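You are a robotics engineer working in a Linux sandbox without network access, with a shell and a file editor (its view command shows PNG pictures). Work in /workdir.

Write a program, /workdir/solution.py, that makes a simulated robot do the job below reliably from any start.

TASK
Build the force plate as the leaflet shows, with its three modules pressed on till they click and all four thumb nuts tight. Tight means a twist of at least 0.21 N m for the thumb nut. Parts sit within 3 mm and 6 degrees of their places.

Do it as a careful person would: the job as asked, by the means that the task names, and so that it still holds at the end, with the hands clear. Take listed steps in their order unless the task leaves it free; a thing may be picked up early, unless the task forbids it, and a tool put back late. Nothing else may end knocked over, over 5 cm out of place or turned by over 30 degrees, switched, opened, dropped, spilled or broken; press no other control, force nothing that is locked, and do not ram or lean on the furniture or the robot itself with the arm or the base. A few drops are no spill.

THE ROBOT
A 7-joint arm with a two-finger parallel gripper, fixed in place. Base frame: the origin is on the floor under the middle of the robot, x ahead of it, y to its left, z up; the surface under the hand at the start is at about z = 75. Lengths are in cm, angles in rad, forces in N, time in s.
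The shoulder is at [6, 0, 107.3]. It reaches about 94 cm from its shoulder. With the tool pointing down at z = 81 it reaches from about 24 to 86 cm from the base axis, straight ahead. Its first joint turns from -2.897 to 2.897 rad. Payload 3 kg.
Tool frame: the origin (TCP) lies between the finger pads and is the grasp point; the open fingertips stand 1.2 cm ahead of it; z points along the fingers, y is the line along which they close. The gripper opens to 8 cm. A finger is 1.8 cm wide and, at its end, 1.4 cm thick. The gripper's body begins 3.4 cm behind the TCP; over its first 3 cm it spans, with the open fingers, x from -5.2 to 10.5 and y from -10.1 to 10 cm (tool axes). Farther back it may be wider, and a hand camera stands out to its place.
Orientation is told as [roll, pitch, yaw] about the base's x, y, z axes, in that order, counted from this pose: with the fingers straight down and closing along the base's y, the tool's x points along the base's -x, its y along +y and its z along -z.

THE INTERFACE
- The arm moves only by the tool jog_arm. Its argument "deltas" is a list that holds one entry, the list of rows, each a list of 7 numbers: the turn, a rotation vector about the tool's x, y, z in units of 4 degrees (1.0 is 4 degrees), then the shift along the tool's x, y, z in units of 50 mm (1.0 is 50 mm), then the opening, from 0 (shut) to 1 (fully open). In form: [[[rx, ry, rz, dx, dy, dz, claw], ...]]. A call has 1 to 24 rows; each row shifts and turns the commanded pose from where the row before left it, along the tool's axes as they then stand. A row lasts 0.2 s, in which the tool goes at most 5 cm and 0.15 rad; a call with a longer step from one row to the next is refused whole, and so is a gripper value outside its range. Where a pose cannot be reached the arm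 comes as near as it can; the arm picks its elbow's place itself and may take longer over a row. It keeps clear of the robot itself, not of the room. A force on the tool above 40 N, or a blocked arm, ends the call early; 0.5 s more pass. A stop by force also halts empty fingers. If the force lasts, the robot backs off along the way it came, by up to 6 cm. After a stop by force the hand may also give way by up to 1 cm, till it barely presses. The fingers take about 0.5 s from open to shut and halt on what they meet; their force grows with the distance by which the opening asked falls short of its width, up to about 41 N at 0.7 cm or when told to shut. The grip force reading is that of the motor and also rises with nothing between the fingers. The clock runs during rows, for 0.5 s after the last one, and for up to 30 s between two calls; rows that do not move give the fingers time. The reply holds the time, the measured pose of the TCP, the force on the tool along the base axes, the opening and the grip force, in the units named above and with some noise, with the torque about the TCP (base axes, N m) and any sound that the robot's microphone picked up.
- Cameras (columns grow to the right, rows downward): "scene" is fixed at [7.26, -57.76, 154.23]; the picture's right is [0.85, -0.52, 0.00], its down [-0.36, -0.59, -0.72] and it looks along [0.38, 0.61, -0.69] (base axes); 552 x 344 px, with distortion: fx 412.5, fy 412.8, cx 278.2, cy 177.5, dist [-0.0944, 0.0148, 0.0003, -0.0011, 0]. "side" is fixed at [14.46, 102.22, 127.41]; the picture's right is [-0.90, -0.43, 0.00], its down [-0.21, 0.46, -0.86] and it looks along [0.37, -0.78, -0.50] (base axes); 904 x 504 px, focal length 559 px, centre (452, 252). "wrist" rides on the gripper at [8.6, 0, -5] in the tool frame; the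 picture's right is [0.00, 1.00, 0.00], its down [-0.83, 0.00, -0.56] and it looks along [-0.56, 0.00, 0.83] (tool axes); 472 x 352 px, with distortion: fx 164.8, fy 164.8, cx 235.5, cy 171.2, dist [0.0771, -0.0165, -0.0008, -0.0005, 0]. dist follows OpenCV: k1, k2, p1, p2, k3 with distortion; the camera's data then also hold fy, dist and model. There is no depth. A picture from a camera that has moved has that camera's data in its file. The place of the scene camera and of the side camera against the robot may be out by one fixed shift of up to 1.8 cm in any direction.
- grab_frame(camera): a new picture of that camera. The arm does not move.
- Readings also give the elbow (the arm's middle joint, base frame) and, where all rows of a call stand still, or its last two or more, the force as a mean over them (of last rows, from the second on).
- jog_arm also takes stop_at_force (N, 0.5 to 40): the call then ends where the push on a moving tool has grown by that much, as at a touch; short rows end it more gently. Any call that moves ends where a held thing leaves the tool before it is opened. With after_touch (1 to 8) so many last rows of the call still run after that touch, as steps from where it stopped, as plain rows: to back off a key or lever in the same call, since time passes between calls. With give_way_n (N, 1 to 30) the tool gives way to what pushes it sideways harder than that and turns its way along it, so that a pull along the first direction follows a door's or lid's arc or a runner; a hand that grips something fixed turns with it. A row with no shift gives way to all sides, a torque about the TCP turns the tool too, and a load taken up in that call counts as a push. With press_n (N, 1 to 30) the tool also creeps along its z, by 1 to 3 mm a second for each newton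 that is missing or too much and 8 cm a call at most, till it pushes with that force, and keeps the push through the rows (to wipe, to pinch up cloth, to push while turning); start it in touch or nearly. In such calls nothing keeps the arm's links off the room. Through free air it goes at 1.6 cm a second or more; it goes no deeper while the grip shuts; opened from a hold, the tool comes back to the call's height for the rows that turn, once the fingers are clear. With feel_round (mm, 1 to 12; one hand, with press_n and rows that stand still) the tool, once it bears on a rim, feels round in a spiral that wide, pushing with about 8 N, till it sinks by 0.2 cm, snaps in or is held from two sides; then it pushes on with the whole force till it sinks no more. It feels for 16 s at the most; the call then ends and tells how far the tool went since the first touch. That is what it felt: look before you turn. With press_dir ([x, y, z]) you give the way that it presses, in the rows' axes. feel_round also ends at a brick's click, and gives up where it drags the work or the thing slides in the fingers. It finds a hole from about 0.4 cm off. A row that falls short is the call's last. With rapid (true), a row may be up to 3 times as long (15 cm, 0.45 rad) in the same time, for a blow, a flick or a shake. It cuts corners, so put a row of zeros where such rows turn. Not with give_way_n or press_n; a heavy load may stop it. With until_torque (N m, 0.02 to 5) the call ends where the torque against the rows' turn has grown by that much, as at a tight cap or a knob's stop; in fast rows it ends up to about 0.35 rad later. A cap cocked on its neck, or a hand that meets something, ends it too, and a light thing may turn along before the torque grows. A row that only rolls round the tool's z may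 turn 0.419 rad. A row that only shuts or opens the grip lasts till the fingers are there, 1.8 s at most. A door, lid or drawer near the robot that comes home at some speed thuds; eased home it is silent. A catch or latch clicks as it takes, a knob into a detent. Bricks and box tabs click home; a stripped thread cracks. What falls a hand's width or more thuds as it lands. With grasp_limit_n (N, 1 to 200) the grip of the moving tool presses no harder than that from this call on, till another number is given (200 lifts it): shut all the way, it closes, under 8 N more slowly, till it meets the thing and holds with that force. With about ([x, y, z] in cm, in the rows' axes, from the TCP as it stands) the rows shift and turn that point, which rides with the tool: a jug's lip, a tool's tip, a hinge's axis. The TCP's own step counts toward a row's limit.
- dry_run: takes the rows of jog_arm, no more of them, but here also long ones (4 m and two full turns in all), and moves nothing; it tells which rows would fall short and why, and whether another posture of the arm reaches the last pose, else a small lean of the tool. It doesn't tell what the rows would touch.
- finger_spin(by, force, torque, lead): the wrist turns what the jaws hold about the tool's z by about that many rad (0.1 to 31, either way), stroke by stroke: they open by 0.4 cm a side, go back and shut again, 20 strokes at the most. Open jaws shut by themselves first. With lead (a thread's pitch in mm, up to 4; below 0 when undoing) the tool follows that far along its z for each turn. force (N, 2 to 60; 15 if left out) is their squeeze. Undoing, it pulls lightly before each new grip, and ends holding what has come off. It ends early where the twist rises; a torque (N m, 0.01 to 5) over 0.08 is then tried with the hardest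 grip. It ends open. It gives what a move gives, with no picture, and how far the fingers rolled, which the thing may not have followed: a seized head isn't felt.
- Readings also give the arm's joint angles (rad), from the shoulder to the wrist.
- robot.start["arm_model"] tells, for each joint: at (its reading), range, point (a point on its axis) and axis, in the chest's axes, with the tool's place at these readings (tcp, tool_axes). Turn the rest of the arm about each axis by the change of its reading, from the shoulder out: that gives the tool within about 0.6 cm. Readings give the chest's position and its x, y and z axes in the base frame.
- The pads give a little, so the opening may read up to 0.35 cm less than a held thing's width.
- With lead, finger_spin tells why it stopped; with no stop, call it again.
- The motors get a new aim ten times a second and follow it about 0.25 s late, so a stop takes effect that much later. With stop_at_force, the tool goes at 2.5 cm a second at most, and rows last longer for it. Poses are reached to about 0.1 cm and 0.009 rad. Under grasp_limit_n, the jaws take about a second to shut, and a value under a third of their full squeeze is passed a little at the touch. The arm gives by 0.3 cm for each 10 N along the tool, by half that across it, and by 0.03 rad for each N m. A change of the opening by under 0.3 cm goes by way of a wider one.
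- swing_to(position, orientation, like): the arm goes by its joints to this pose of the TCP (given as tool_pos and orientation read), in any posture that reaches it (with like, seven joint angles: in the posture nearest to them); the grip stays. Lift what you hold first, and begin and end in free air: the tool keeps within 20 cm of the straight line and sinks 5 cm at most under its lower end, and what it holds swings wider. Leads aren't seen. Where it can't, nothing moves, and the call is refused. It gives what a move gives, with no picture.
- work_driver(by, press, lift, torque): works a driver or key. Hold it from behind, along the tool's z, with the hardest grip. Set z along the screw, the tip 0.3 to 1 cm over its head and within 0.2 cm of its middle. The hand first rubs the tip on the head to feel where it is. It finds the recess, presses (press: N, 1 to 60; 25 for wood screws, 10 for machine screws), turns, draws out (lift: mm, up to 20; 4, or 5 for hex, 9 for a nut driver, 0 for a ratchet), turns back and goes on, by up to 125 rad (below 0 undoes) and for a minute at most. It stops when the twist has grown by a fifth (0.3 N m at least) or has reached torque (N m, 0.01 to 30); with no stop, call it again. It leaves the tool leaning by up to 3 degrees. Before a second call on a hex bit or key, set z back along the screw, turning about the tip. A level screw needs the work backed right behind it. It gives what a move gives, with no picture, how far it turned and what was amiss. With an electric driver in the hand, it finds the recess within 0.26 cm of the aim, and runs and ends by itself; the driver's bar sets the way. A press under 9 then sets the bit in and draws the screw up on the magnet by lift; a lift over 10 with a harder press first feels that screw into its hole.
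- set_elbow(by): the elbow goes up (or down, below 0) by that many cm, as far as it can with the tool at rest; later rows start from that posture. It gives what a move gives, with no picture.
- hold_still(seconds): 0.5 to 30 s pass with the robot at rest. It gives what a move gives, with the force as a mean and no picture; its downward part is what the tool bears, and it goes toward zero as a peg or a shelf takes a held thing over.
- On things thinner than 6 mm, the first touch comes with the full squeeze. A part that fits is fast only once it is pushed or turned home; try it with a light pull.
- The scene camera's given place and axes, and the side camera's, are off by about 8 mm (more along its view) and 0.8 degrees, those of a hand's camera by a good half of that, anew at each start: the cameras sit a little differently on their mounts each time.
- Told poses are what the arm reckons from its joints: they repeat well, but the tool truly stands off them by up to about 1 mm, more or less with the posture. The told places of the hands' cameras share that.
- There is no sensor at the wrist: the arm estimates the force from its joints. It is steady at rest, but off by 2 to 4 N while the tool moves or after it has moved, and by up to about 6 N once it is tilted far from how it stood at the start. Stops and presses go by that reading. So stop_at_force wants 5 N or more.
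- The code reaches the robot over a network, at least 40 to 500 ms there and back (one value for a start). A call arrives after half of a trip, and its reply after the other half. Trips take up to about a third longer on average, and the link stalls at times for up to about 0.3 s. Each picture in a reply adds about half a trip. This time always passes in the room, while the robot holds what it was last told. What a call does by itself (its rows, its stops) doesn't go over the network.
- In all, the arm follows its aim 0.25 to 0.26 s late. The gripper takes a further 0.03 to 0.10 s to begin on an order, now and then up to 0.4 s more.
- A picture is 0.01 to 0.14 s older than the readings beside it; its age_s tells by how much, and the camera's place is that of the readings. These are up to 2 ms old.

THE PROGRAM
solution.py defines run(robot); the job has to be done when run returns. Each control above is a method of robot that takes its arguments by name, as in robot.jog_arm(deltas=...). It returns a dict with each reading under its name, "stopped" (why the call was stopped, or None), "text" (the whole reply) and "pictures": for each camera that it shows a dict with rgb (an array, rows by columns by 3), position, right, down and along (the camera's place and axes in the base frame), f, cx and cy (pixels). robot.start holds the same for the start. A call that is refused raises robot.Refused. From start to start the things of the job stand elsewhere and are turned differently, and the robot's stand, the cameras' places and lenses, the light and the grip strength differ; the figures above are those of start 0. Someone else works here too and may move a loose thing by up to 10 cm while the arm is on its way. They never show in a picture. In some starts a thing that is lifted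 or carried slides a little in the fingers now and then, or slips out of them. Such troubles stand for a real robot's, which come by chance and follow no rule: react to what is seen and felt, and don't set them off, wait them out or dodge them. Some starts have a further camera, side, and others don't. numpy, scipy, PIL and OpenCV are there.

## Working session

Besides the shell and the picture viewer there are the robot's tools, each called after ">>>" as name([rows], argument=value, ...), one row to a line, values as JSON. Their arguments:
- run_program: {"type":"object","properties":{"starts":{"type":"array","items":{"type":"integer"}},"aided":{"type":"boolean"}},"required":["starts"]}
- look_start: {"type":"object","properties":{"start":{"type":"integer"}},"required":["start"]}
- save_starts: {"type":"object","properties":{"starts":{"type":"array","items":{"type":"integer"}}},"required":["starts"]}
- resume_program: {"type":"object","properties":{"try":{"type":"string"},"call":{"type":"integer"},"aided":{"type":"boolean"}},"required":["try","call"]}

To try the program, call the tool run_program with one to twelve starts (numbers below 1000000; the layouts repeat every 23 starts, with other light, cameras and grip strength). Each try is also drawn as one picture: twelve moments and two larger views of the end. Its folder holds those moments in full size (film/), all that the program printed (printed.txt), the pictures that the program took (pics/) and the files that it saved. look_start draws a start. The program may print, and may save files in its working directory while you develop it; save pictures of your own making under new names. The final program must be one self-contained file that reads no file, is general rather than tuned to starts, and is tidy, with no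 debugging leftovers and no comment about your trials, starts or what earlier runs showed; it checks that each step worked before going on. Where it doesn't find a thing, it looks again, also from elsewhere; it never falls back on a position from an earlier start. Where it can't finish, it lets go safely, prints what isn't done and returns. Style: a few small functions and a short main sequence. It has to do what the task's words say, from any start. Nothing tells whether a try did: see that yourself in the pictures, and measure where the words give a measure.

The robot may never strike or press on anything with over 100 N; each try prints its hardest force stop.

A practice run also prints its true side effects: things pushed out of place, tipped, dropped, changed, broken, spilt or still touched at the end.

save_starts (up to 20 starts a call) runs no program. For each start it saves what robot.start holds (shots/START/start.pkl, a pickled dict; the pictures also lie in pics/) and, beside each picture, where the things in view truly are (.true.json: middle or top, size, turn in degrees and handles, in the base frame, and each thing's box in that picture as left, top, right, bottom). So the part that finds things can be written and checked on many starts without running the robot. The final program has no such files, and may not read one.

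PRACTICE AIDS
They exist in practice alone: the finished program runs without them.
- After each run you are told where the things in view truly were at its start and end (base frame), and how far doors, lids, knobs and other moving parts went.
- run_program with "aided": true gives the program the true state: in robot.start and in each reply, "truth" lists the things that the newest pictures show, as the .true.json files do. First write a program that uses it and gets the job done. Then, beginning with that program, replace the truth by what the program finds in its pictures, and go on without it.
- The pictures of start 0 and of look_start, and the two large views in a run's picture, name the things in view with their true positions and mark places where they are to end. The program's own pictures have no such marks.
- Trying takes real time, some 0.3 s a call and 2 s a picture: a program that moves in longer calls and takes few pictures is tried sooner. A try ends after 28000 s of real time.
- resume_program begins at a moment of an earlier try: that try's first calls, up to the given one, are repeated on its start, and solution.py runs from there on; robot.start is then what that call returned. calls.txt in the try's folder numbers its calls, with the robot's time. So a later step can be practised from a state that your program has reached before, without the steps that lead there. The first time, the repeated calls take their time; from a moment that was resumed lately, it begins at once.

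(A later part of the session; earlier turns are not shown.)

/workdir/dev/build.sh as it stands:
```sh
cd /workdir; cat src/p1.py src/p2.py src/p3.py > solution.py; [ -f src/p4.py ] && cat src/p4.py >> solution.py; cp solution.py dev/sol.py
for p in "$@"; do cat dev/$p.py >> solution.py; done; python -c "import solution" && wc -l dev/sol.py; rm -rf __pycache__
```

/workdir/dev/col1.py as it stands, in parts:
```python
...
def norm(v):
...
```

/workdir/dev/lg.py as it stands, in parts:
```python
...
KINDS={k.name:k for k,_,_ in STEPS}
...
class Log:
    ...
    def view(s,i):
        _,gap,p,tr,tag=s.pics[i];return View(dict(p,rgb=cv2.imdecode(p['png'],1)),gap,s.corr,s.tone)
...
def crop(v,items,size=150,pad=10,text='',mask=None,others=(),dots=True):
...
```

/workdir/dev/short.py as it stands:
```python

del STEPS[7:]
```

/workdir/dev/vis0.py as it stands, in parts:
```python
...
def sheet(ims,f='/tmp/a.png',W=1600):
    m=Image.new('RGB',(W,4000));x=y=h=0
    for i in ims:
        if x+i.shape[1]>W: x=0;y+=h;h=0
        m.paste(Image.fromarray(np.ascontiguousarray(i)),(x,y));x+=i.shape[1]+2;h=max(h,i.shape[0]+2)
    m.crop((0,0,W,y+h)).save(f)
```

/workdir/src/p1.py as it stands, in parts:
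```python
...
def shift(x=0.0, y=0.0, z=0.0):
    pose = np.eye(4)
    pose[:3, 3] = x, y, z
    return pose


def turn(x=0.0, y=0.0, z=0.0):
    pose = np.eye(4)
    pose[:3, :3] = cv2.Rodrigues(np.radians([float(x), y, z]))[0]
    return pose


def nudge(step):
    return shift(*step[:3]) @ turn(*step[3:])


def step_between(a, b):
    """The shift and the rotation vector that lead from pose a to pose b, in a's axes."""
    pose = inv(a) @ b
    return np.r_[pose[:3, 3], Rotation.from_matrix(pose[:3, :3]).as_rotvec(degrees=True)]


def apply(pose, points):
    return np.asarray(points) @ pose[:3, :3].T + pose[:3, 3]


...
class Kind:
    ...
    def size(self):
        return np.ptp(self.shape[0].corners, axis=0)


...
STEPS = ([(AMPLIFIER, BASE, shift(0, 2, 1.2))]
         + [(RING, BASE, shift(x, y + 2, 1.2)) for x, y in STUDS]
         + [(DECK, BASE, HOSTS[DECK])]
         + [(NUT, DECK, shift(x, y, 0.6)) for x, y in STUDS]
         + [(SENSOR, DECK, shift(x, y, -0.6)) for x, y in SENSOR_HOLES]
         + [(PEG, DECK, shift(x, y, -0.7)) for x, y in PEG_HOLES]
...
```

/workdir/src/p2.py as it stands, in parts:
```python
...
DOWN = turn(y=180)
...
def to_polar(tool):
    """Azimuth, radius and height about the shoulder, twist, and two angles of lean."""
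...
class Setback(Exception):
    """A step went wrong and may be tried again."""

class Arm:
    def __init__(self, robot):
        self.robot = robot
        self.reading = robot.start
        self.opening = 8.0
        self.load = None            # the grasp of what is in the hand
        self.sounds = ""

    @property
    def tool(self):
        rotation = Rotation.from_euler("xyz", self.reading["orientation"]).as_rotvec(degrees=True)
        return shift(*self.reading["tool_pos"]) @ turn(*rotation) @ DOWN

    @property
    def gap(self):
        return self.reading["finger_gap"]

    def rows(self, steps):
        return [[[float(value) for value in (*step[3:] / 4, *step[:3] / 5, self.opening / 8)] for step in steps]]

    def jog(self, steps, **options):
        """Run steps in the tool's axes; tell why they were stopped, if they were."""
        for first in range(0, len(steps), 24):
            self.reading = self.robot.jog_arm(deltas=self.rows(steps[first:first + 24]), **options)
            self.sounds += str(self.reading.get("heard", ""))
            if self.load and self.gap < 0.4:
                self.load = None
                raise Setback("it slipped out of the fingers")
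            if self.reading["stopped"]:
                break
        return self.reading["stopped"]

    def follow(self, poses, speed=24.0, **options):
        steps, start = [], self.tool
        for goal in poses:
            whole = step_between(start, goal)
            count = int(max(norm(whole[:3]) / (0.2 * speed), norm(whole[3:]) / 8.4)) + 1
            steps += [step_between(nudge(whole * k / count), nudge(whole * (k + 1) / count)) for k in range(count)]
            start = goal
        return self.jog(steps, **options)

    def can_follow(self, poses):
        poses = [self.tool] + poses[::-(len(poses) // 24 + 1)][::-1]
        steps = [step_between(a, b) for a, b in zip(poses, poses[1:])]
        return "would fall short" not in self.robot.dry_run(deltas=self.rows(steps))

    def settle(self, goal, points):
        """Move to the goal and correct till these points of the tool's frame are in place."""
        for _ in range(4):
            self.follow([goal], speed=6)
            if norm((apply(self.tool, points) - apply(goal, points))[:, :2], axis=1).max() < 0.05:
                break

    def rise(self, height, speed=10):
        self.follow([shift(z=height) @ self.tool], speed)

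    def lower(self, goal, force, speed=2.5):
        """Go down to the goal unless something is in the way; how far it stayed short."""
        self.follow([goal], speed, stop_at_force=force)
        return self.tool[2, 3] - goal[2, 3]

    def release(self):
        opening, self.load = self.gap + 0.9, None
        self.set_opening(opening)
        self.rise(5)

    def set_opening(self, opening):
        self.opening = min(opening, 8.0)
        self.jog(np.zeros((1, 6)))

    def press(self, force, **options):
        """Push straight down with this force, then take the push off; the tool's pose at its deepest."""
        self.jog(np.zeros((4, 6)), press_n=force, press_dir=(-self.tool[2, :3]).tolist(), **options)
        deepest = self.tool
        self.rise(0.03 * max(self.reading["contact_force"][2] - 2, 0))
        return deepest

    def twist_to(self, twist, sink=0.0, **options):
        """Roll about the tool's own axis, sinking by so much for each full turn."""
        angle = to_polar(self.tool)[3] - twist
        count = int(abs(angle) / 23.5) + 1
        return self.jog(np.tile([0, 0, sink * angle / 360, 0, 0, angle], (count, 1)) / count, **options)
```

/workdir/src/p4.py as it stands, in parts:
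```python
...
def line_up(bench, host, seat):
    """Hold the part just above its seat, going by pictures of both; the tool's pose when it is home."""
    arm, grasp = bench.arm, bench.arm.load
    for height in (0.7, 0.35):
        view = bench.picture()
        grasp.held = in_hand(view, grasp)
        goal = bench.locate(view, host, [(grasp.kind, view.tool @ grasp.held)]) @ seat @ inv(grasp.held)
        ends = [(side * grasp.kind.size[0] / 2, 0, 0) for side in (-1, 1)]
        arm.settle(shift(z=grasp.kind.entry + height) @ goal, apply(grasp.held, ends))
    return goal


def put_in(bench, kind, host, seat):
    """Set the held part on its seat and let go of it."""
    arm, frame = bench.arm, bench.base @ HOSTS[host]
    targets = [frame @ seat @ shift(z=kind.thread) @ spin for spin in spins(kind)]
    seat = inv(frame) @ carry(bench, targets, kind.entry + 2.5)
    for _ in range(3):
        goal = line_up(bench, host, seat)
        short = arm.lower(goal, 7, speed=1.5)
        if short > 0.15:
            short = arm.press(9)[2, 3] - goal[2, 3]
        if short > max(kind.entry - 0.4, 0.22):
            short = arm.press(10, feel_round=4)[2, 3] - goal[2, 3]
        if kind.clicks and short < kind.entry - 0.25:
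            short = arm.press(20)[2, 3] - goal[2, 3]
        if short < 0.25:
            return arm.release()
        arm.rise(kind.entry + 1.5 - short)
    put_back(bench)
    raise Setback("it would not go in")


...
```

>>> run_program(starts=[23,26,35])

```text
start 23: the program ran to its end; ended at 124 s after 81 calls; force stops 0; side effects: force amp is still touched; picture: runs/014_start23/film.png
truly, at the start (base frame, cm): force plate base middle [55.0, 15.0, 77.6], turned -90.0 degrees; load ring middle [38.4, 26.0, 76.1], turned 18.0 degrees; load ring middle [80.0, -16.0, 76.1], turned -154.0 degrees; load ring middle [52.9, -25.6, 76.1], turned 19.0 degrees; load ring middle [46.0, -3.2, 76.1], turned 159.0 degrees; deck plate middle [62.2, 59.4, 77.6], turned -171.0 degrees; fence peg middle [69.3, -32.6, 76.8], turned -155.0 degrees; fence peg middle [57.4, -15.1, 76.8], turned -173.0 degrees; fence peg middle [68.7, 26.2, 76.8], turned 63.0 degrees; fence peg middle [70.1, 2.8, 76.8], turned 33.0 degrees; vibration sensor middle [73.3, -19.3, 77.1], turned -149.0 degrees; vibration sensor middle [77.9, -25.0, 77.1], turned -26.0 degrees; backing board middle [42.0, 60.8, 75.6], turned -57.0 degrees; pine test piece middle [47.5, 39.2, 77.2], turned -48.0 degrees; amplifier module middle [37.6, -1.6, 75.9], turned 19.0 degrees; battery module middle [37.7, 6.6, 76.5], turned 21.0 degrees
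truly, at the end (base frame, cm): force plate base middle [55.0, 15.0, 77.6], turned -90.0 degrees; load ring middle [38.4, 26.0, 76.1], turned 18.0 degrees; load ring middle [80.0, -16.0, 76.1], turned -154.0 degrees; load ring middle [52.9, -25.6, 76.1], turned 19.0 degrees; load ring middle [46.0, -3.2, 76.1], turned 159.0 degrees; deck plate middle [62.2, 59.4, 77.6], turned -171.0 degrees; fence peg middle [69.3, -32.6, 76.8], turned -155.0 degrees; fence peg middle [57.4, -15.1, 76.8], turned -173.0 degrees; fence peg middle [68.7, 26.2, 76.8], turned 63.0 degrees; fence peg middle [70.1, 2.8, 76.8], turned 33.0 degrees; vibration sensor middle [73.3, -19.3, 77.1], turned -149.0 degrees; vibration sensor middle [77.9, -25.0, 77.1], turned -26.0 degrees; backing board middle [42.0, 60.8, 75.6], turned -57.0 degrees; pine test piece middle [47.5, 39.2, 77.2], turned -48.0 degrees; amplifier module middle [37.6, -1.6, 75.9], turned 19.0 degrees; battery module middle [37.7, 6.6, 76.5], turned 21.0 degrees
Traceback (most recent call last):
  File "solution.py", line 1287, in run
    try: _run(Spy(robot))
         ~~~~^^^^^^^^^^^^
  File "solution.py", line 1218, in run
    mount(bench, *step)
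    ~~~~~^^^^^^^^^^^^^^
  File "solution.py", line 1261, in g
    r = f(*a, **k)
  File "solution.py", line 1151, in mount
    if not arm.load and (rests := take(bench, kind, goal)):
                                  ~~~~^^^^^^^^^^^^^^^^^^^
  File "solution.py", line 1261, in g
    r = f(*a, **k)
  File "solution.py", line 1044, in take
    if abs(arm.gap - grasp.width) > 0.35 + 0.02 * abs(grasp.skew):
                                                      ^^^^^^^^^^
AttributeError: 'Grasp' object has no attribute 'skew'

start 26: the program ran to its end; ended at 111 s after 77 calls; force stops 0; side effects: force amp is still touched; picture: runs/014_start26/film.png
truly, at the start (base frame, cm): force plate base middle [48.6, 43.7, 77.6], turned -38.0 degrees; load ring middle [40.9, 25.3, 76.1], turned 77.0 degrees; load ring middle [46.4, 19.8, 76.1], turned -138.0 degrees; load ring middle [85.8, 34.8, 76.1], turned -107.0 degrees; load ring middle [72.3, 7.4, 76.1], turned 154.0 degrees; deck plate middle [23.9, 71.9, 78.0], turned -111.0 degrees; fence peg middle [67.5, 22.2, 76.8], turned -131.0 degrees; fence peg middle [31.8, 27.2, 76.8], turned 57.0 degrees; fence peg middle [65.0, 47.1, 76.8], turned 143.0 degrees; fence peg middle [71.3, 15.1, 76.8], turned 155.0 degrees; vibration sensor middle [56.8, 4.7, 77.1], turned -136.0 degrees; vibration sensor middle [62.7, 30.9, 77.1], turned 97.0 degrees; backing board middle [21.8, 52.5, 75.6], turned 143.0 degrees; pine test piece middle [9.9, 48.7, 77.2], turned -30.0 degrees; amplifier module middle [61.4, 23.8, 75.9], turned -72.0 degrees; battery module middle [78.1, 0.3, 76.5], turned 25.0 degrees
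truly, at the end (base frame, cm): force plate base middle [48.6, 43.7, 77.6], turned -38.0 degrees; load ring middle [40.9, 25.3, 76.1], turned 77.0 degrees; load ring middle [46.4, 19.8, 76.1], turned -138.0 degrees; load ring middle [85.8, 34.8, 76.1], turned -107.0 degrees; load ring middle [72.3, 7.4, 76.1], turned 154.0 degrees; deck plate middle [23.9, 71.9, 78.0], turned -111.0 degrees; fence peg middle [67.5, 22.2, 76.8], turned -131.0 degrees; fence peg middle [31.8, 27.2, 76.8], turned 57.0 degrees; fence peg middle [65.0, 47.1, 76.8], turned 143.0 degrees; fence peg middle [71.3, 15.1, 76.8], turned 155.0 degrees; vibration sensor middle [56.8, 4.7, 77.1], turned -136.0 degrees; vibration sensor middle [62.7, 30.9, 77.1], turned 97.0 degrees; backing board middle [21.8, 52.5, 75.6], turned 143.0 degrees; pine test piece middle [9.9, 48.7, 77.2], turned -30.0 degrees; amplifier module middle [61.4, 23.8, 75.9], turned -72.0 degrees; battery module middle [78.1, 0.3, 76.5], turned 25.0 degrees
Traceback (most recent call last):
  File "solution.py", line 1287, in run
    try: _run(Spy(robot))
         ~~~~^^^^^^^^^^^^
  File "solution.py", line 1218, in run
    mount(bench, *step)
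    ~~~~~^^^^^^^^^^^^^^
  File "solution.py", line 1261, in g
    r = f(*a, **k)
  File "solution.py", line 1151, in mount
    if not arm.load and (rests := take(bench, kind, goal)):
                                  ~~~~^^^^^^^^^^^^^^^^^^^
  File "solution.py", line 1261, in g
    r = f(*a, **k)
  File "solution.py", line 1044, in take
    if abs(arm.gap - grasp.width) > 0.35 + 0.02 * abs(grasp.skew):
                                                      ^^^^^^^^^^
AttributeError: 'Grasp' object has no attribute 'skew'

start 35: the program ran to its end; ended at 92 s after 72 calls; force stops 0; side effects: force amp is still touched; picture: runs/014_start35/film.png
truly, at the start (base frame, cm): force plate base middle [63.5, 31.7, 77.6], turned -112.0 degrees; load ring middle [80.0, -9.1, 76.1], turned -171.0 degrees; load ring middle [55.3, -6.3, 76.1], turned 177.0 degrees; load ring middle [45.9, 23.5, 76.1], turned 67.0 degrees; load ring middle [83.1, -14.7, 76.1], turned 7.0 degrees; deck plate middle [64.9, 67.5, 78.2], turned -126.0 degrees; fence peg middle [61.9, 4.9, 76.8], turned 25.0 degrees; fence peg middle [55.0, 8.0, 76.8], turned 62.0 degrees; fence peg middle [59.2, -11.7, 76.8], turned -79.0 degrees; fence peg middle [73.0, -20.2, 76.8], turned 149.0 degrees; vibration sensor middle [58.1, -1.1, 77.1], turned -171.0 degrees; vibration sensor middle [55.1, 12.1, 77.1], turned 162.0 degrees; backing board middle [46.9, 70.9, 75.6], turned -122.0 degrees; pine test piece middle [44.7, 57.2, 77.2], turned 153.0 degrees; amplifier module middle [62.4, -5.7, 75.9], turned -175.0 degrees; battery module middle [63.0, -24.2, 76.5], turned -83.0 degrees
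truly, at the end (base frame, cm): force plate base middle [63.5, 31.7, 77.6], turned -112.0 degrees; load ring middle [80.0, -9.1, 76.1], turned -171.0 degrees; load ring middle [55.3, -6.3, 76.1], turned 177.0 degrees; load ring middle [45.9, 23.5, 76.1], turned 67.0 degrees; load ring middle [83.1, -14.7, 76.1], turned 7.0 degrees; deck plate middle [64.9, 67.5, 78.2], turned -126.0 degrees; fence peg middle [61.9, 4.9, 76.8], turned 25.0 degrees; fence peg middle [55.0, 8.0, 76.8], turned 62.0 degrees; fence peg middle [59.2, -11.7, 76.8], turned -79.0 degrees; fence peg middle [73.0, -20.2, 76.8], turned 149.0 degrees; vibration sensor middle [58.1, -1.1, 77.1], turned -171.0 degrees; vibration sensor middle [55.1, 12.1, 77.1], turned 162.0 degrees; backing board middle [46.9, 70.9, 75.6], turned -122.0 degrees; pine test piece middle [44.7, 57.2, 77.2], turned 153.0 degrees; amplifier module middle [62.4, -5.6, 75.9], turned -175.0 degrees; battery module middle [63.0, -24.2, 76.5], turned -83.0 degrees
Traceback (most recent call last):
  File "solution.py", line 1287, in run
    try: _run(Spy(robot))
         ~~~~^^^^^^^^^^^^
  File "solution.py", line 1218, in run
    mount(bench, *step)
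    ~~~~~^^^^^^^^^^^^^^
  File "solution.py", line 1261, in g
    r = f(*a, **k)
  File "solution.py", line 1151, in mount
    if not arm.load and (rests := take(bench, kind, goal)):
                                  ~~~~^^^^^^^^^^^^^^^^^^^
  File "solution.py", line 1261, in g
    r = f(*a, **k)
  File "solution.py", line 1044, in take
    if abs(arm.gap - grasp.width) > 0.35 + 0.02 * abs(grasp.skew):
                                                      ^^^^^^^^^^
AttributeError: 'Grasp' object has no attribute 'skew'
```

```bash
cd /workdir && sed -i 's/if abs(arm.gap - grasp.width) > 0.35 + 0.02 \* abs(grasp.skew):/if not -0.4 < arm.gap - grasp.width < 0.8:/' src/p4.py && bash dev/build.sh trace short
```

```text
1228 dev/sol.py
```

>>> run_program(starts=[23])

```text
start 23: the program ran to its end; ended at 687 s after 381 calls; force stops 0; side effects: none; picture: runs/015_start23/film.png
truly, at the start (base frame, cm): force plate base middle [55.0, 15.0, 77.6], turned -90.0 degrees; load ring middle [38.4, 26.0, 76.1], turned 18.0 degrees; load ring middle [80.0, -16.0, 76.1], turned -154.0 degrees; load ring middle [52.9, -25.6, 76.1], turned 19.0 degrees; load ring middle [46.0, -3.2, 76.1], turned 159.0 degrees; deck plate middle [62.2, 59.4, 77.6], turned -171.0 degrees; fence peg middle [69.3, -32.6, 76.8], turned -155.0 degrees; fence peg middle [57.4, -15.1, 76.8], turned -173.0 degrees; fence peg middle [68.7, 26.2, 76.8], turned 63.0 degrees; fence peg middle [70.1, 2.8, 76.8], turned 33.0 degrees; vibration sensor middle [73.3, -19.3, 77.1], turned -149.0 degrees; vibration sensor middle [77.9, -25.0, 77.1], turned -26.0 degrees; backing board middle [42.0, 60.8, 75.6], turned -57.0 degrees; pine test piece middle [47.5, 39.2,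 77.2], turned -48.0 degrees; amplifier module middle [37.6, -1.6, 75.9], turned 19.0 degrees; battery module middle [37.7, 6.6, 76.5], turned 21.0 degrees
truly, at the end (base frame, cm): force plate base middle [54.9, 15.0, 77.6], turned -90.0 degrees; load ring middle [52.7, 25.5, 77.3], turned 0.0 degrees; load ring middle [52.8, 4.5, 77.3], turned -108.0 degrees; load ring middle [61.2, 4.5, 77.3], turned 49.0 degrees; load ring middle [61.1, 25.5, 77.3], turned -172.0 degrees; deck plate middle [56.8, 15.1, 80.0], turned 90.0 degrees; fence peg middle [69.3, -32.6, 76.8], turned -155.0 degrees; fence peg middle [57.4, -15.1, 76.8], turned -173.0 degrees; fence peg middle [68.7, 26.2, 76.8], turned 63.0 degrees; fence peg middle [70.1, 2.8, 76.8], turned 33.0 degrees; vibration sensor middle [73.3, -19.3, 77.1], turned -149.0 degrees; vibration sensor middle [77.9, -25.0, 77.1], turned -26.0 degrees; backing board middle [42.0, 60.8, 75.6], turned -57.0 degrees; pine test piece middle [47.5, 39.2, 77.2], turned -48.0 degrees; amplifier module middle [56.9, 15.0, 77.1], turned 90.0 degrees; battery module middle [37.7, 6.6, 76.5], turned 21.0 degrees
load ring: it would not go in; trying again
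The force plate is built.
```

```bash
cd /workdir; cat > dev/v.sh <<'E'
# usage: v.sh run from-pattern to-pattern : compact call log
awk "/$2/{f=1} f&&/$3/&&n>0{exit} f{print;n++}" /workdir/runs/$1/out.txt | grep -v " dry  (" | sed -E "s/'(stop_at_force|press_n|until_torque|feel_round)': /\1=/g; s/stop_at_force/stop/; s/ q \[[^]]*\]//; s/, /,/g; s/\] \[[^]]*\] F/] F/; s/\([0-9.]+s\)//; s/the tool went since the first touch/went/" | grep -v " PIC "
E
grep -v "^ #\|^  ident\|^EXAM\|^FOUND" runs/015_start23/out.txt | sed 's/, /,/g' | cut -c1-130
```

```text
LEAFLET 45836.0 [77.36,11.36,75.0] [0.0,-60.0,-3.8]
LEAFLET 41522.0 [77.87,11.16,75.0] [0.0,-60.0,-3.8]
SURVEY [54.94,14.97,75.0] [0.0,0.0,-90.0] [ 0.09  0.18 -0.18 -0.15 -0.26  0.11] [ 4.8945684  -0.01034832 -0.18206549]
MOUNT 0 amplifier module t 44.2 real 45 call 33
TAKE 0 amplifier module t 44.2 real 45 call 33
SCAN 0.0
PLAN amplifier module 192 cost 0.9 [-3.0,31.6,76.5,21.7,-3.7,9.3] open 5.2 
  short 0.02
PUT_IN 0 amplifier module t 122.5 real 118 call 82
HELD amplifier module sup 0.95 0.95 move [-0.12,0.01,0.02] [0.11,0.72,-0.19]
HOST base [0.8,0.8] [-0.0,-0.01,0.02,0.0,0.05,0.1]
HELD amplifier module sup 0.97 0.97 move [-0.01,0.0,0.01] [-0.12,-0.2,0.03]
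HOST base [0.75,0.75] [0.02,0.0,0.01,0.01,0.04,0.01]
  short 0.58
HOST base [0.81,0.81] [-0.01,-0.02,0.01,-0.1,0.04,-0.04]
PROUD amplifier module -0.23 [0.92,0.93,0.93]
CLICK 0 amplifier module t 151.7 real 164 call 99
MOUNT 1 load ring t 151.7 real 164 call 99
TAKE 1 load ring t 151.7 real 164 call 99
PLAN load ring 898 cost 0.0 [38.7,41.4,76.5,51.3,0.0,-0.0] open 5.0 
  short -0.01
PUT_IN 1 load ring t 173.2 real 186 call 108
HELD load ring sup 0.96 0.96 move [-0.11,0.0,-0.02] [0.23,-0.81,-0.0]
HOST base [0.92,0.92] [0.09,0.04,0.01,-0.05,0.09,-0.03]
HELD load ring sup 0.92 0.93 move [-0.01,0.01,-0.0] [-0.01,-0.11,-0.01]
HOST base [0.9,0.9] [0.03,-0.03,0.03,-0.04,0.19,-0.01]
  short 2.79
HELD load ring sup 0.93 0.93 move [0.01,0.0,-0.01] [-0.01,-0.13,-0.02]
HOST base [0.94,0.94] [-0.04,0.03,-0.0,-0.12,0.17,0.08]
HELD load ring sup 0.95 0.95 move [-0.02,-0.0,0.01] [0.09,-0.05,0.0]
HOST base [0.92,0.92] [0.01,-0.02,0.02,-0.04,0.15,-0.04]
  short 2.78
HELD load ring sup 0.92 0.92 move [0.0,0.0,-0.01] [-0.09,-0.2,0.0]
HOST base [0.92,0.92] [-0.01,-0.0,0.02,-0.12,0.18,0.02]
HELD load ring sup 0.92 0.92 move [-0.01,0.0,0.0] [-0.02,-0.05,-0.01]
HOST base [0.9,0.88] [0.02,0.02,0.02,-0.07,0.16,-0.01]
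  short 3.99
HOST base [0.86,0.87] [-0.02,-0.03,0.03,0.03,0.06,-0.17]
PROUD load ring 0.13 [0.9,0.88,0.67]
MOUNT 2 load ring t 234.9 real 280 call 150
TAKE 2 load ring t 234.9 real 280 call 150
PLAN load ring 676 cost 0.0 [-4.6,40.0,76.5,49.6,0.0,-0.0] open 5.0 
  short -0.02
PUT_IN 2 load ring t 254.5 real 299 call 159
HELD load ring sup 0.92 0.92 move [-0.05,0.0,-0.02] [0.31,-0.47,-0.0]
HOST base [0.76,0.51] [-0.05,0.01,0.05,0.06,-0.24,-0.04]
HELD load ring sup 0.89 0.91 move [0.01,-0.01,-0.01] [0.1,-0.07,-0.02]
HOST base [0.8,0.62] [-0.03,0.04,-0.01,-0.06,0.01,0.18]
  short 0.06
HOST base [0.63,0.54] [0.06,-0.04,0.11,0.01,-0.32,-0.2]
PROUD load ring 0.07 [0.9,0.9,0.48]
MOUNT 3 load ring t 271.3 real 323 call 169
TAKE 3 load ring t 271.3 real 323 call 169
PLAN load ring 206 cost 1.0 [-12.2,75.7,76.5,57.8,8.5,-5.3] open 5.0 
  short -0.12
PUT_IN 3 load ring t 294.4 real 345 call 178
HELD load ring sup 0.94 0.94 move [-0.06,-0.0,0.01] [0.4,-0.3,-0.06]
HOST base [0.92,0.89] [-0.06,0.02,0.02,-0.26,-0.03,0.16]
HELD load ring sup 0.93 0.93 move [-0.02,0.0,0.0] [0.0,-0.17,-0.01]
HOST base [0.92,0.91] [0.03,0.02,0.01,-0.25,-0.02,0.03]
  short 2.82
HELD load ring sup 0.87 0.87 move [-0.01,0.0,-0.01] [-0.02,-0.27,0.0]
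HOST base [0.9,0.89] [-0.02,0.01,0.01,-0.23,-0.02,-0.01]
HELD load ring sup 0.9 0.9 move [0.01,-0.0,0.0] [-0.03,0.18,0.0]
HOST base [0.94,0.93] [-0.0,0.01,-0.0,-0.29,0.01,0.07]
  short 2.82
HELD load ring sup 0.87 0.9 move [-0.01,0.0,-0.01] [-0.0,-0.28,0.02]
HOST base [0.91,0.91] [0.0,-0.02,0.0,-0.25,-0.03,-0.03]
HELD load ring sup 0.93 0.93 move [0.01,0.0,-0.0] [0.02,0.17,0.04]
HOST base [0.95,0.95] [0.0,0.01,0.01,-0.25,0.02,-0.07]
  short 2.83
PUT_BACK 3  t 342.3 real 425 call 211
  short 0.01
PRINT load ring: it would not go in; trying again
TAKE 3 load ring t 352.6 real 437 call 216
PLAN load ring 192 cost 1.1 [-12.1,75.8,76.5,57.7,8.5,-5.3] open 5.0 
  short 0.07
PUT_IN 3 load ring t 375.5 real 459 call 225
HELD load ring sup 0.94 0.94 move [-0.03,0.01,0.01] [0.17,-0.48,-0.03]
HOST base [0.93,0.94] [-0.03,-0.02,0.02,-0.28,-0.01,0.08]
HELD load ring sup 0.9 0.9 move [-0.01,0.01,-0.01] [-0.27,-0.48,-0.0]
HOST base [0.9,0.9] [0.03,0.01,0.03,-0.24,-0.04,-0.03]
  short 0.14
HOST base [0.91,0.92] [-0.02,0.03,0.04,-0.34,0.09,0.03]
PROUD load ring 0.03 [0.91,0.91,0.46]
MOUNT 4 load ring t 395.4 real 492 call 238
TAKE 4 load ring t 395.4 real 492 call 238
PLAN load ring 992 cost 0.0 [-28.7,53.4,76.5,43.7,0.0,-0.0] open 5.0 
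  short -0.15
PUT_IN 4 load ring t 414.9 real 510 call 247
HELD load ring sup 0.89 0.9 move [-0.14,-0.0,-0.01] [0.63,-0.07,-0.01]
HOST base [0.78,0.73] [-0.01,-0.05,0.02,-0.01,0.03,-0.14]
HELD load ring sup 0.91 0.91 move [-0.0,0.0,0.01] [-0.05,0.06,-0.01]
HOST base [0.76,0.78] [-0.02,0.01,-0.02,0.05,0.07,-0.01]
  short 2.88
HELD load ring sup 0.9 0.9 move [0.01,0.0,-0.01] [-0.02,0.14,-0.01]
HOST base [0.73,0.75] [0.03,-0.0,0.01,0.11,0.06,-0.08]
HELD load ring sup 0.95 0.95 move [-0.01,-0.0,0.0] [0.01,-0.05,-0.01]
HOST base [0.83,0.8] [-0.0,0.0,-0.02,0.04,0.08,0.09]
  short 0.05
HOST base [0.76,0.76] [-0.03,-0.01,0.01,-0.01,0.1,-0.07]
PROUD load ring 0.07 [0.9,0.9,0.42]
MOUNT 5 deck plate t 448.4 real 562 call 269
TAKE 5 deck plate t 448.4 real 562 call 269
PLAN deck plate 8 cost 0.9 [49.5,76.9,78.2,49.3,0.2,0.1] open 2.8 
  short 0.04
PUT_IN 5 deck plate t 468.0 real 574 call 278
HELD deck plate sup 0.85 0.87 move [-0.09,0.02,0.04] [-0.12,-0.11,0.35]
HOST base [0.87,0.88] [0.12,-0.07,0.01,-0.0,0.05,0.14]
HELD deck plate sup 0.87 0.88 move [0.0,-0.0,0.01] [-0.06,0.03,-0.02]
HOST base [0.77,0.76] [-0.09,0.0,-0.0,-0.01,-0.63,-0.03]
  short 0.58
HOST base [0.79,0.66] [0.07,-0.02,-0.07,-0.54,0.05,0.08]
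PROUD deck plate 0.08 [0.88,0.85,0.43]
MOUNT 6 thumb nut t 492.0 real 616 call 293
TAKE 6 thumb nut t 492.0 real 616 call 293
PLAN thumb nut 1622 cost 0.8 [-30.0,46.6,76.4,105.6,9.6,2.7] open 4.5 
  short -0.01
PUT_IN 6 thumb nut t 521.3 real 640 call 302
HELD thumb nut sup 0.85 0.91 move [-0.15,0.02,0.03] [-0.29,-0.78,0.05]
HOST deck plate [0.76,0.76] [-0.11,0.05,-0.04,0.12,0.16,-0.15]
HELD thumb nut sup 0.87 0.88 move [-0.03,0.0,0.02] [-0.02,-0.1,0.0]
HOST deck plate [0.67,0.64] [-0.0,0.03,-0.05,0.21,0.27,0.28]
  short -0.05
HOST deck plate [0.86,0.86] [0.01,-0.07,0.0,0.07,0.03,-0.21]
PROUD thumb nut 0.71 [0.55,0.91,0.91]
TIGHTEN 6 thumb nut t 540.8 real 667 call 315
  short 0.00
HOST deck plate [0.76,0.75] [-0.03,-0.05,0.03,-0.33,-0.03,0.29]
PROUD thumb nut -0.09 [0.91,0.91,0.52]
PRINT The force plate is built.
END real 878
```

```bash
cd /workdir && bash dev/v.sh 015_start23 "^PUT_IN 0" "^MOUNT 2" | grep "^ #" | cut -c1-200; echo; bash dev/v.sh 015_start23 "^PUT_IN 5" "^MOUNT 6" | grep "^ #"| cut -c1-200; echo;  bash dev/v.sh 015_start23 "^TIGHTEN" "^END" | grep -A1 "until" | grep -v "^--" | cut -c1-170
```

```text
 #84 14  126.8 [56.95,15.07,80.99] F [0.2,0.8,1.2] T [-0.09,0.07,0.04] g 3.56 20.1   
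 #86 2  129.5 [56.91,14.8,79.12] F [1.3,0.1,1.5] T [-0.05,0.11,0.09] g 3.56 20.1   
 #87 1  130.6 [56.94,14.82,79.27] F [1.0,-0.3,0.4] T [0.0,0.09,0.01] g 3.56 20.0   
 #89 1  133.1 [56.95,14.8,78.82] F [0.9,0.3,1.3] T [-0.09,0.13,0.16] g 3.56 19.6   
 #90 4 {stop=7} 134.9 [56.97,14.81,78.32] F [0.7,0.3,1.6] T [-0.02,0.15,0.11] g 3.56 20.0 stopped in row 4: FORCE  
 #91 4 {press_n=9} 136.7 [57.0,14.82,78.31] F [-0.8,-0.8,7.7] T [0.06,0.16,0.16] g 3.56 19.7   
 #92 1  137.9 [56.95,14.97,78.23] F [1.5,2.9,1.3] T [0.04,0.1,0.05] g 3.56 20.0   
 #93 4 {press_n=10,feel_round=4} 144.2 [56.98,14.99,77.58] F [0.1,0.3,1.5] T [-0.03,-0.05,0.17] g 3.56 20.2 stopped in row 4: it sank and bears again,or is held from two sides {'went': [0.0,0.02,-0.55
 #94 1  145.4 [56.98,14.99,77.58] F [0.1,-0.1,0.9] T [-0.09,-0.03,0.18] g 3.56 19.6   
 #95 4 {press_n=20} 147.2 [56.98,15.0,77.56] F [-5.9,-2.4,17.7] T [-0.13,0.09,0.17] g 3.56 20.2   
 #96 1  148.3 [56.98,15.0,77.57] F [-1.9,-0.8,7.8] T [-0.17,0.05,0.13] g 3.56 19.7   
 #97 1  150.1 [56.98,14.99,77.57] F [0.4,0.0,0.8] T [-0.09,0.02,0.1] g 4.47 0.0   
 #98 3  151.7 [56.94,14.99,82.21] F [1.2,-0.6,-0.9] T [-0.13,0.1,-0.15] g 4.47 0.1   
 #101 10  158.6 [36.33,29.24,88.37] F [1.4,1.1,1.0] T [-0.29,0.11,-0.08] g 7.96 0.0   
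 #104 9  166.4 [38.31,25.95,81.01] F [1.1,-1.3,1.8] T [0.08,-0.01,-0.02] g 4.97 0.1   
 #106 9 {stop=10} 169.9 [38.32,25.88,76.51] F [0.3,0.3,0.5] T [-0.16,0.09,0.06] g 4.97 0.0   
 #107 1  171.3 [38.31,25.86,76.52] F [0.2,0.0,0.7] T [-0.13,0.1,0.03] g 3.3 20.5   
 #108 5  173.2 [38.28,25.81,81.47] F [1.0,-0.1,0.0] T [-0.02,0.02,-0.06] g 3.3 19.8   
 #110 8  176.3 [52.78,25.46,84.25] F [-0.3,-0.2,-0.2] T [0.02,-0.14,-0.03] g 3.3 20.2   
 #112 2  179.0 [52.74,25.34,82.38] F [-0.4,1.4,-0.3] T [-0.17,-0.09,0.1] g 3.3 19.6   
 #113 1  180.1 [52.72,25.33,82.34] F [0.1,1.1,-0.3] T [-0.14,-0.04,0.07] g 3.3 20.1   
 #114 1  181.3 [52.73,25.2,82.45] F [0.3,1.0,-1.4] T [-0.18,0.08,-0.03] g 3.3 20.1   
 #115 1  182.5 [52.73,25.33,82.38] F [1.4,0.7,-1.3] T [-0.14,0.06,-0.03] g 3.3 19.8   
 #117 1  185.0 [52.71,25.18,82.06] F [1.5,0.7,-0.4] T [-0.18,0.05,0.05] g 3.3 20.0   
 #118 1  186.2 [52.73,25.32,82.14] F [1.6,-1.2,-0.9] T [0.05,0.02,-0.02] g 3.3 20.5   
 #119 1  187.3 [52.75,25.26,82.06] F [1.3,-0.5,-0.4] T [0.0,0.03,-0.02] g 3.3 19.4   
 #120 15 {stop=7} 189.9 [52.72,25.33,80.53] F [1.6,-0.8,2.9] T [0.07,0.02,0.11] g 3.3 19.7 stopped in row 8: FORCE  
 #121 4 {press_n=9} 191.7 [52.73,25.31,80.52] F [-0.1,1.6,8.5] T [0.11,0.01,0.11] g 3.3 19.8   
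 #122 1  192.8 [52.73,25.31,80.52] F [1.8,2.8,3.9] T [0.12,-0.02,0.11] g 3.3 20.0   
 #123 2  194.1 [52.65,25.22,83.06] F [0.0,-0.9,-0.9] T [0.05,-0.05,-0.14] g 3.3 19.9   
 #125 1  196.6 [52.77,25.29,82.48] F [0.1,-1.0,0.6] T [0.13,0.0,0.12] g 3.3 20.1   
 #127 1  199.2 [52.77,25.29,81.99] F [0.3,-0.2,1.4] T [-0.02,0.01,0.12] g 3.3 19.9   
 #128 1  200.3 [52.71,25.21,82.08] F [0.9,0.4,-0.3] T [-0.08,0.09,0.07] g 3.3 19.9   
 #129 1  201.5 [52.63,25.34,82.05] F [1.8,-0.1,-0.1] T [-0.05,0.17,0.06] g 3.3 19.8   
 #130 1  202.7 [52.78,25.27,82.05] F [0.5,0.4,-0.5] T [-0.16,0.1,0.06] g 3.3 20.4   
 #131 15 {stop=7} 205.2 [52.76,25.32,80.49] F [0.5,1.0,2.3] T [-0.11,0.05,0.15] g 3.3 20.4 stopped in row 8: FORCE  
 #132 4 {press_n=9} 206.9 [52.79,25.31,80.48] F [-0.5,2.9,7.5] T [-0.12,0.05,0.12] g 3.3 20.2   
 #133 1  208.1 [52.79,25.31,80.49] F [2.6,2.2,2.8] T [-0.05,0.01,0.1] g 3.3 19.9   
 #134 2  209.5 [52.7,25.19,83.04] F [1.1,1.1,-1.7] T [-0.19,0.09,-0.12] g 3.3 19.9   
 #136 1  212.0 [52.75,25.35,82.39] F [1.0,0.1,-0.1] T [-0.06,0.02,0.12] g 3.3 20.4   
 #137 1  213.2 [52.69,25.3,82.47] F [1.4,0.5,-0.8] T [-0.05,0.08,0.0] g 3.3 20.0   
 #139 1  215.7 [52.73,25.19,82.04] F [0.6,0.8,-0.8] T [-0.14,0.08,0.05] g 3.3 19.7   
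 #140 1  216.9 [52.79,25.33,82.0] F [1.0,0.0,-0.5] T [-0.07,0.02,0.03] g 3.3 20.1   
 #141 1  218.1 [52.68,25.28,82.1] F [0.9,0.1,-0.9] T [-0.05,0.02,-0.03] g 3.3 19.9   
 #142 1  219.2 [52.75,25.17,82.06] F [0.8,0.1,-0.3] T [-0.08,0.04,-0.02] g 3.3 19.5   
 #143 15 {stop=7} 220.9 [52.77,25.21,81.7] F [0.3,-1.3,1.8] T [0.05,0.01,0.05] g 3.3 20.0 stopped in row 4: FORCE  
 #144 4 {press_n=9} 222.8 [52.79,25.22,81.7] F [-1.4,-2.2,8.1] T [0.06,0.03,0.05] g 3.3 19.9   
 #145 1  223.9 [52.79,25.22,81.7] F [-0.3,-1.6,3.4] T [0.07,0.01,0.03] g 3.3 19.7   
 #146 4 {press_n=10,feel_round=4} 230.7 [52.82,25.49,77.62] F [0.1,0.6,1.4] T [-0.14,0.05,0.05] g 3.28 19.9 stopped in row 4: it sank and bears again,or is held from two sides {'went': [0.02,0.16,-2.8
 #147 1  231.9 [52.84,25.48,77.62] F [0.2,0.7,1.7] T [-0.13,0.05,0.01] g 3.28 19.8   
 #148 1  233.2 [52.84,25.48,77.63] F [0.4,0.3,1.8] T [-0.12,0.04,0.01] g 4.18 0.1   
 #149 3  234.9 [52.77,25.44,82.61] F [1.4,-1.0,-0.2] T [-0.01,0.19,-0.15] g 4.18 0.0   

 #280 17  472.9 [57.07,21.46,84.74] F [1.0,-0.1,-3.8] T [0.22,0.06,-0.01] g 1.21 20.2   
 #282 2  476.2 [56.8,21.23,83.05] F [1.0,0.5,-3.1] T [0.29,0.12,0.08] g 1.21 20.0   
 #284 1  479.4 [56.71,21.35,82.58] F [0.4,-0.4,-2.8] T [0.32,0.06,0.15] g 1.21 19.8   
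 #285 1  480.6 [56.81,21.44,82.63] F [0.1,-0.2,-3.7] T [0.3,0.01,0.08] g 1.21 20.4   
 #286 1  481.8 [56.71,21.41,82.67] F [0.4,-0.2,-4.2] T [0.28,0.03,-0.01] g 1.21 20.4   
 #287 1  482.9 [56.8,21.35,82.55] F [0.5,0.0,-3.7] T [0.23,0.1,0.03] g 1.21 19.7   
 #288 7 {stop=7} 485.3 [56.79,21.41,81.05] F [1.7,-1.9,-4.3] T [0.19,0.09,-0.06] g 1.21 19.5 stopped in row 7: FORCE  
 #289 4 {press_n=9} 487.1 [56.77,21.4,80.57] F [1.6,-3.2,2.1] T [0.41,0.37,-0.01] g 1.21 20.0   
 #290 1  488.3 [56.77,21.4,80.57] F [2.0,-3.1,2.7] T [0.43,0.37,0.0] g 1.21 20.2   
 #291 1  490.5 [56.75,21.4,80.58] F [2.2,-0.9,-0.4] T [-0.03,0.21,0.02] g 2.11 0.0   
 #292 3  492.0 [56.77,21.38,85.26] F [1.7,-1.2,-0.5] T [0.02,0.09,-0.1] g 2.11 0.2   

 #320 12 {until_torque=0.3} 555.1 [52.79,25.48,80.42] F [2.7,-3.7,1.2] T [0.03,0.03,-0.03] g 2.95 20.1   
 #321 1  556.4 [52.72,25.54,80.44] F [0.7,-0.7,-0.1] T [0.06,-0.01,-0.06] g 3.85 0.1   
 #325 12 {until_torque=0.3} 565.8 [52.8,25.46,80.42] F [3.7,-3.1,0.4] T [0.01,0.15,-0.03] g 2.93 20.2   
 #326 1  567.1 [52.7,25.6,80.42] F [1.1,-0.2,0.6] T [0.03,0.06,-0.07] g 3.83 0.1   
 #330 12 {until_torque=0.3} 576.4 [52.79,25.46,80.4] F [2.5,-3.6,1.3] T [0.0,0.04,0.0] g 2.93 20.3   
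 #331 1  577.8 [52.71,25.56,80.38] F [0.1,-0.5,1.0] T [0.07,0.0,0.02] g 3.83 0.0   
 #335 12 {until_torque=0.3} 587.3 [52.83,25.46,80.35] F [7.5,-1.9,0.4] T [0.0,0.22,0.03] g 2.88 19.8   
 #336 1  589.1 [52.82,25.47,80.34] F [1.1,-0.4,0.3] T [-0.01,0.01,0.02] g 3.78 0.0   
 #340 12 {until_torque=0.3} 598.3 [52.81,25.45,80.39] F [2.0,-1.4,1.9] T [-0.23,0.05,-0.02] g 2.86 20.3   
 #341 1  599.7 [52.75,25.55,80.36] F [1.1,0.7,1.2] T [-0.14,0.08,-0.02] g 3.76 0.1   
 #345 12 {until_torque=0.3} 608.9 [52.84,25.41,80.43] F [3.1,-4.4,0.3] T [-0.04,0.1,0.03] g 2.88 19.7   
 #346 1  610.7 [52.84,25.4,80.43] F [0.3,-0.8,0.0] T [-0.03,0.03,0.06] g 3.78 0.0   
 #350 12 {until_torque=0.3} 620.0 [52.84,25.39,80.34] F [3.5,-4.3,1.2] T [-0.04,0.17,0.07] g 2.88 20.1   
 #351 1  622.1 [52.84,25.38,80.34] F [1.1,0.1,0.8] T [-0.08,0.09,0.09] g 3.78 0.0   
 #355 12 {until_torque=0.3} 631.3 [52.84,25.41,80.4] F [5.5,-5.0,0.2] T [-0.22,0.16,0.03] g 2.88 19.7   
 #356 1  633.1 [52.84,25.41,80.4] F [1.0,0.8,0.4] T [-0.19,0.15,0.01] g 3.78 0.1   
 #360 12 {until_torque=0.3} 643.9 [52.69,25.62,80.38] F [3.0,-0.1,1.7] T [0.12,0.02,-0.03] g 2.93 20.4   
 #361 1  645.2 [52.69,25.52,80.32] F [0.6,-1.7,0.6] T [0.0,0.06,-0.02] g 3.81 0.0   
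 #365 12 {until_torque=0.3} 652.7 [52.67,25.47,80.45] F [-1.4,-2.4,4.3] T [0.04,0.12,0.27] g 2.93 19.9 stopped in row 3: the torque grew by the amount asked  
 #366 1  654.1 [52.8,25.42,80.47] F [0.8,-1.5,0.5] T [0.09,0.09,0.13] g 3.83 0.0   
 #370 12 {until_torque=0.3} 663.3 [52.67,25.58,80.37] F [0.0,-3.0,1.6] T [0.01,0.18,0.03] g 2.95 20.3   
 #371 1  664.7 [52.67,25.59,80.38] F [0.9,-1.2,0.8] T [0.06,0.03,-0.02] g 3.83 0.1   
 #375 12 {until_torque=0.3} 675.7 [52.61,25.52,80.38] F [1.3,-0.9,-0.2] T [0.18,0.14,0.07] g 2.93 19.4 stopped in row 12: the torque grew by the amount asked  
 #376 1  677.4 [52.61,25.52,80.38] F [2.1,-1.0,-0.2] T [0.16,0.19,0.0] g 3.83 0.0   
```

```bash
cd /workdir && python - <<'E'
p=open('src/p2.py').read()
a=p.index('class Arm:')
p=p[:a]+'''class Arm:
    def __init__(self, robot):
        self.robot = robot
        self.reading = robot.start
        self.aim = self.tool        # the commanded pose, about which the tool hunts a little
        self.opening = 8.0
        self.load = None            # the grasp of what is in the hand
        self.sounds = ""

    @property
    def tool(self):
        rotation = Rotation.from_euler("xyz", self.reading["orientation"]).as_rotvec(degrees=True)
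        return shift(*self.reading["tool_pos"]) @ turn(*rotation) @ DOWN

    @property
    def gap(self):
        return self.reading["finger_gap"]

    def rows(self, steps):
        return [[[float(value) for value in (*step[3:] / 4, *step[:3] / 5, self.opening / 8)] for step in steps]]

    def jog(self, steps, **options):
        """Run steps in the tool's axes; tell why they were stopped, if they were."""
        for first in range(0, len(steps), 24):
            self.reading = self.robot.jog_arm(deltas=self.rows(steps[first:first + 24]), **options)
            self.sounds += str(self.reading.get("heard", ""))
            for step in steps[first:first + 24]:
                self.aim = self.aim @ nudge(step)
            error, stopped = step_between(self.aim, self.tool), self.reading["stopped"]
            astray = stopped or norm(error[:3]) > 0.25 or norm(error[3:]) > 1.5
            self.aim = self.tool if astray else self.aim @ nudge(0.25 * error)
            if self.load and self.gap < 0.4:
                self.load = None
                raise Setback("it slipped out of the fingers")
            if stopped:
                break
        return stopped

    def follow(self, poses, speed=24.0, **options):
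        steps, start = [], self.aim
        for goal in poses:
            whole = step_between(start, goal)
            count = int(max(norm(whole[:3]) / (0.2 * speed), norm(whole[3:]) / 8.4)) + 1
            steps += [step_between(nudge(whole * k / count), nudge(whole * (k + 1) / count)) for k in range(count)]
            start = goal
        return self.jog(steps, **options)

    def can_follow(self, poses):
        poses = [self.aim] + poses[::-(len(poses) // 24 + 1)][::-1]
        steps = [step_between(a, b) for a, b in zip(poses, poses[1:])]
        return "would fall short" not in self.robot.dry_run(deltas=self.rows(steps))

    def rise(self, height, speed=10):
        self.follow([shift(z=height) @ self.aim], speed)

    def lower(self, goal, force, speed=2.5):
        """Go down to the goal unless something is in the way; how far it stayed short."""
        self.follow([goal], speed, stop_at_force=force)
        return self.tool[2, 3] - goal[2, 3]

    def set_opening(self, opening):
        self.opening = min(opening, 8.0)
        self.jog(np.zeros((1, 6)))

    def release(self):
        self.load = None
        self.set_opening(self.gap + 0.9)
        self.rise(5)

    def press(self, force, **options):
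        """Push straight down with this force, then take the push off; the tool's height at its deepest."""
        self.jog(np.zeros((4, 6)), press_n=force, press_dir=(-self.tool[2, :3]).tolist(), **options)
        deepest = self.tool
        if not self.reading["stopped"]:
            self.rise(0.03 * force)
        self.aim[2, 3] = deepest[2, 3]
        return deepest[2, 3]

    def twist_to(self, twist, sink=0.0, **options):
        """Roll about the tool's own axis, sinking by so much for each full turn."""
        angle = to_polar(self.aim)[3] - twist
        count = int(abs(angle) / 23.5) + 1
        return self.jog(np.tile([0, 0, sink * angle / 360, 0, 0, angle], (count, 1)) / count, **options)
'''
open('src/p2.py','w').write(p)
p=open('src/p4.py').read()
p=p.replace('''        ends = [(side * grasp.kind.size[0] / 2, 0, 0) for side in (-1, 1)]
        arm.settle(shift(z=grasp.kind.entry + height) @ goal, apply(grasp.held, ends))
''','''        arm.follow([shift(z=grasp.kind.entry + height) @ goal], speed=5)
''')
p=p.replace(")[2, 3] - goal[2, 3]",") - goal[2, 3]")
p=p.replace("if short > max(kind.entry - 0.4, 0.22):","if short > 0.25 + 0.15 * kind.clicks:")
open('src/p4.py','w').write(p)
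E
bash dev/build.sh; cd dev; cat > t13.py <<'E'
from lg import *
ims=[]
for run in sys.argv[1].split(','):
  L=Log(run);lo,hi=(int(a) for a in sys.argv[2:4]) if len(sys.argv)>2 else (0,9999);last=None
  for r in L.rec:
    if r[0]=='host': H=r[3]
    if r[0] in('held','proud') and not lo<=r[1]<=hi: continue
    if r[0]=='held' and (last!='held' or len(sys.argv)>2):
        v=L.view(r[1]);ims.append(crop(v,[(KINDS[r[2]],v.tool@r[4])],size=200,text='%d held'%r[1]))
    if r[0]=='proud':
        v=L.view(r[1]);k,h,s=STEPS[r[2]];ims.append(crop(v,[(k,H@s)],size=200,text='%d seat'%r[1]))
    if r[0] in('held','proud'): last=r[0]
sheet(ims)
E
rm -f /tmp/a.png; OMP_NUM_THREADS=1 python t13.py 015_start23; grep -n "heard" ../runs/015_start23/out.txt | cut -c1-12,200-400
```

```text
1228 dev/sol.py
110: #93 4 {ank and bears again, or is held from two sides {'the tool went since the first touch': [0.0, 0.02, -0.55], 'heard': 'snap'} (8.9s)
```

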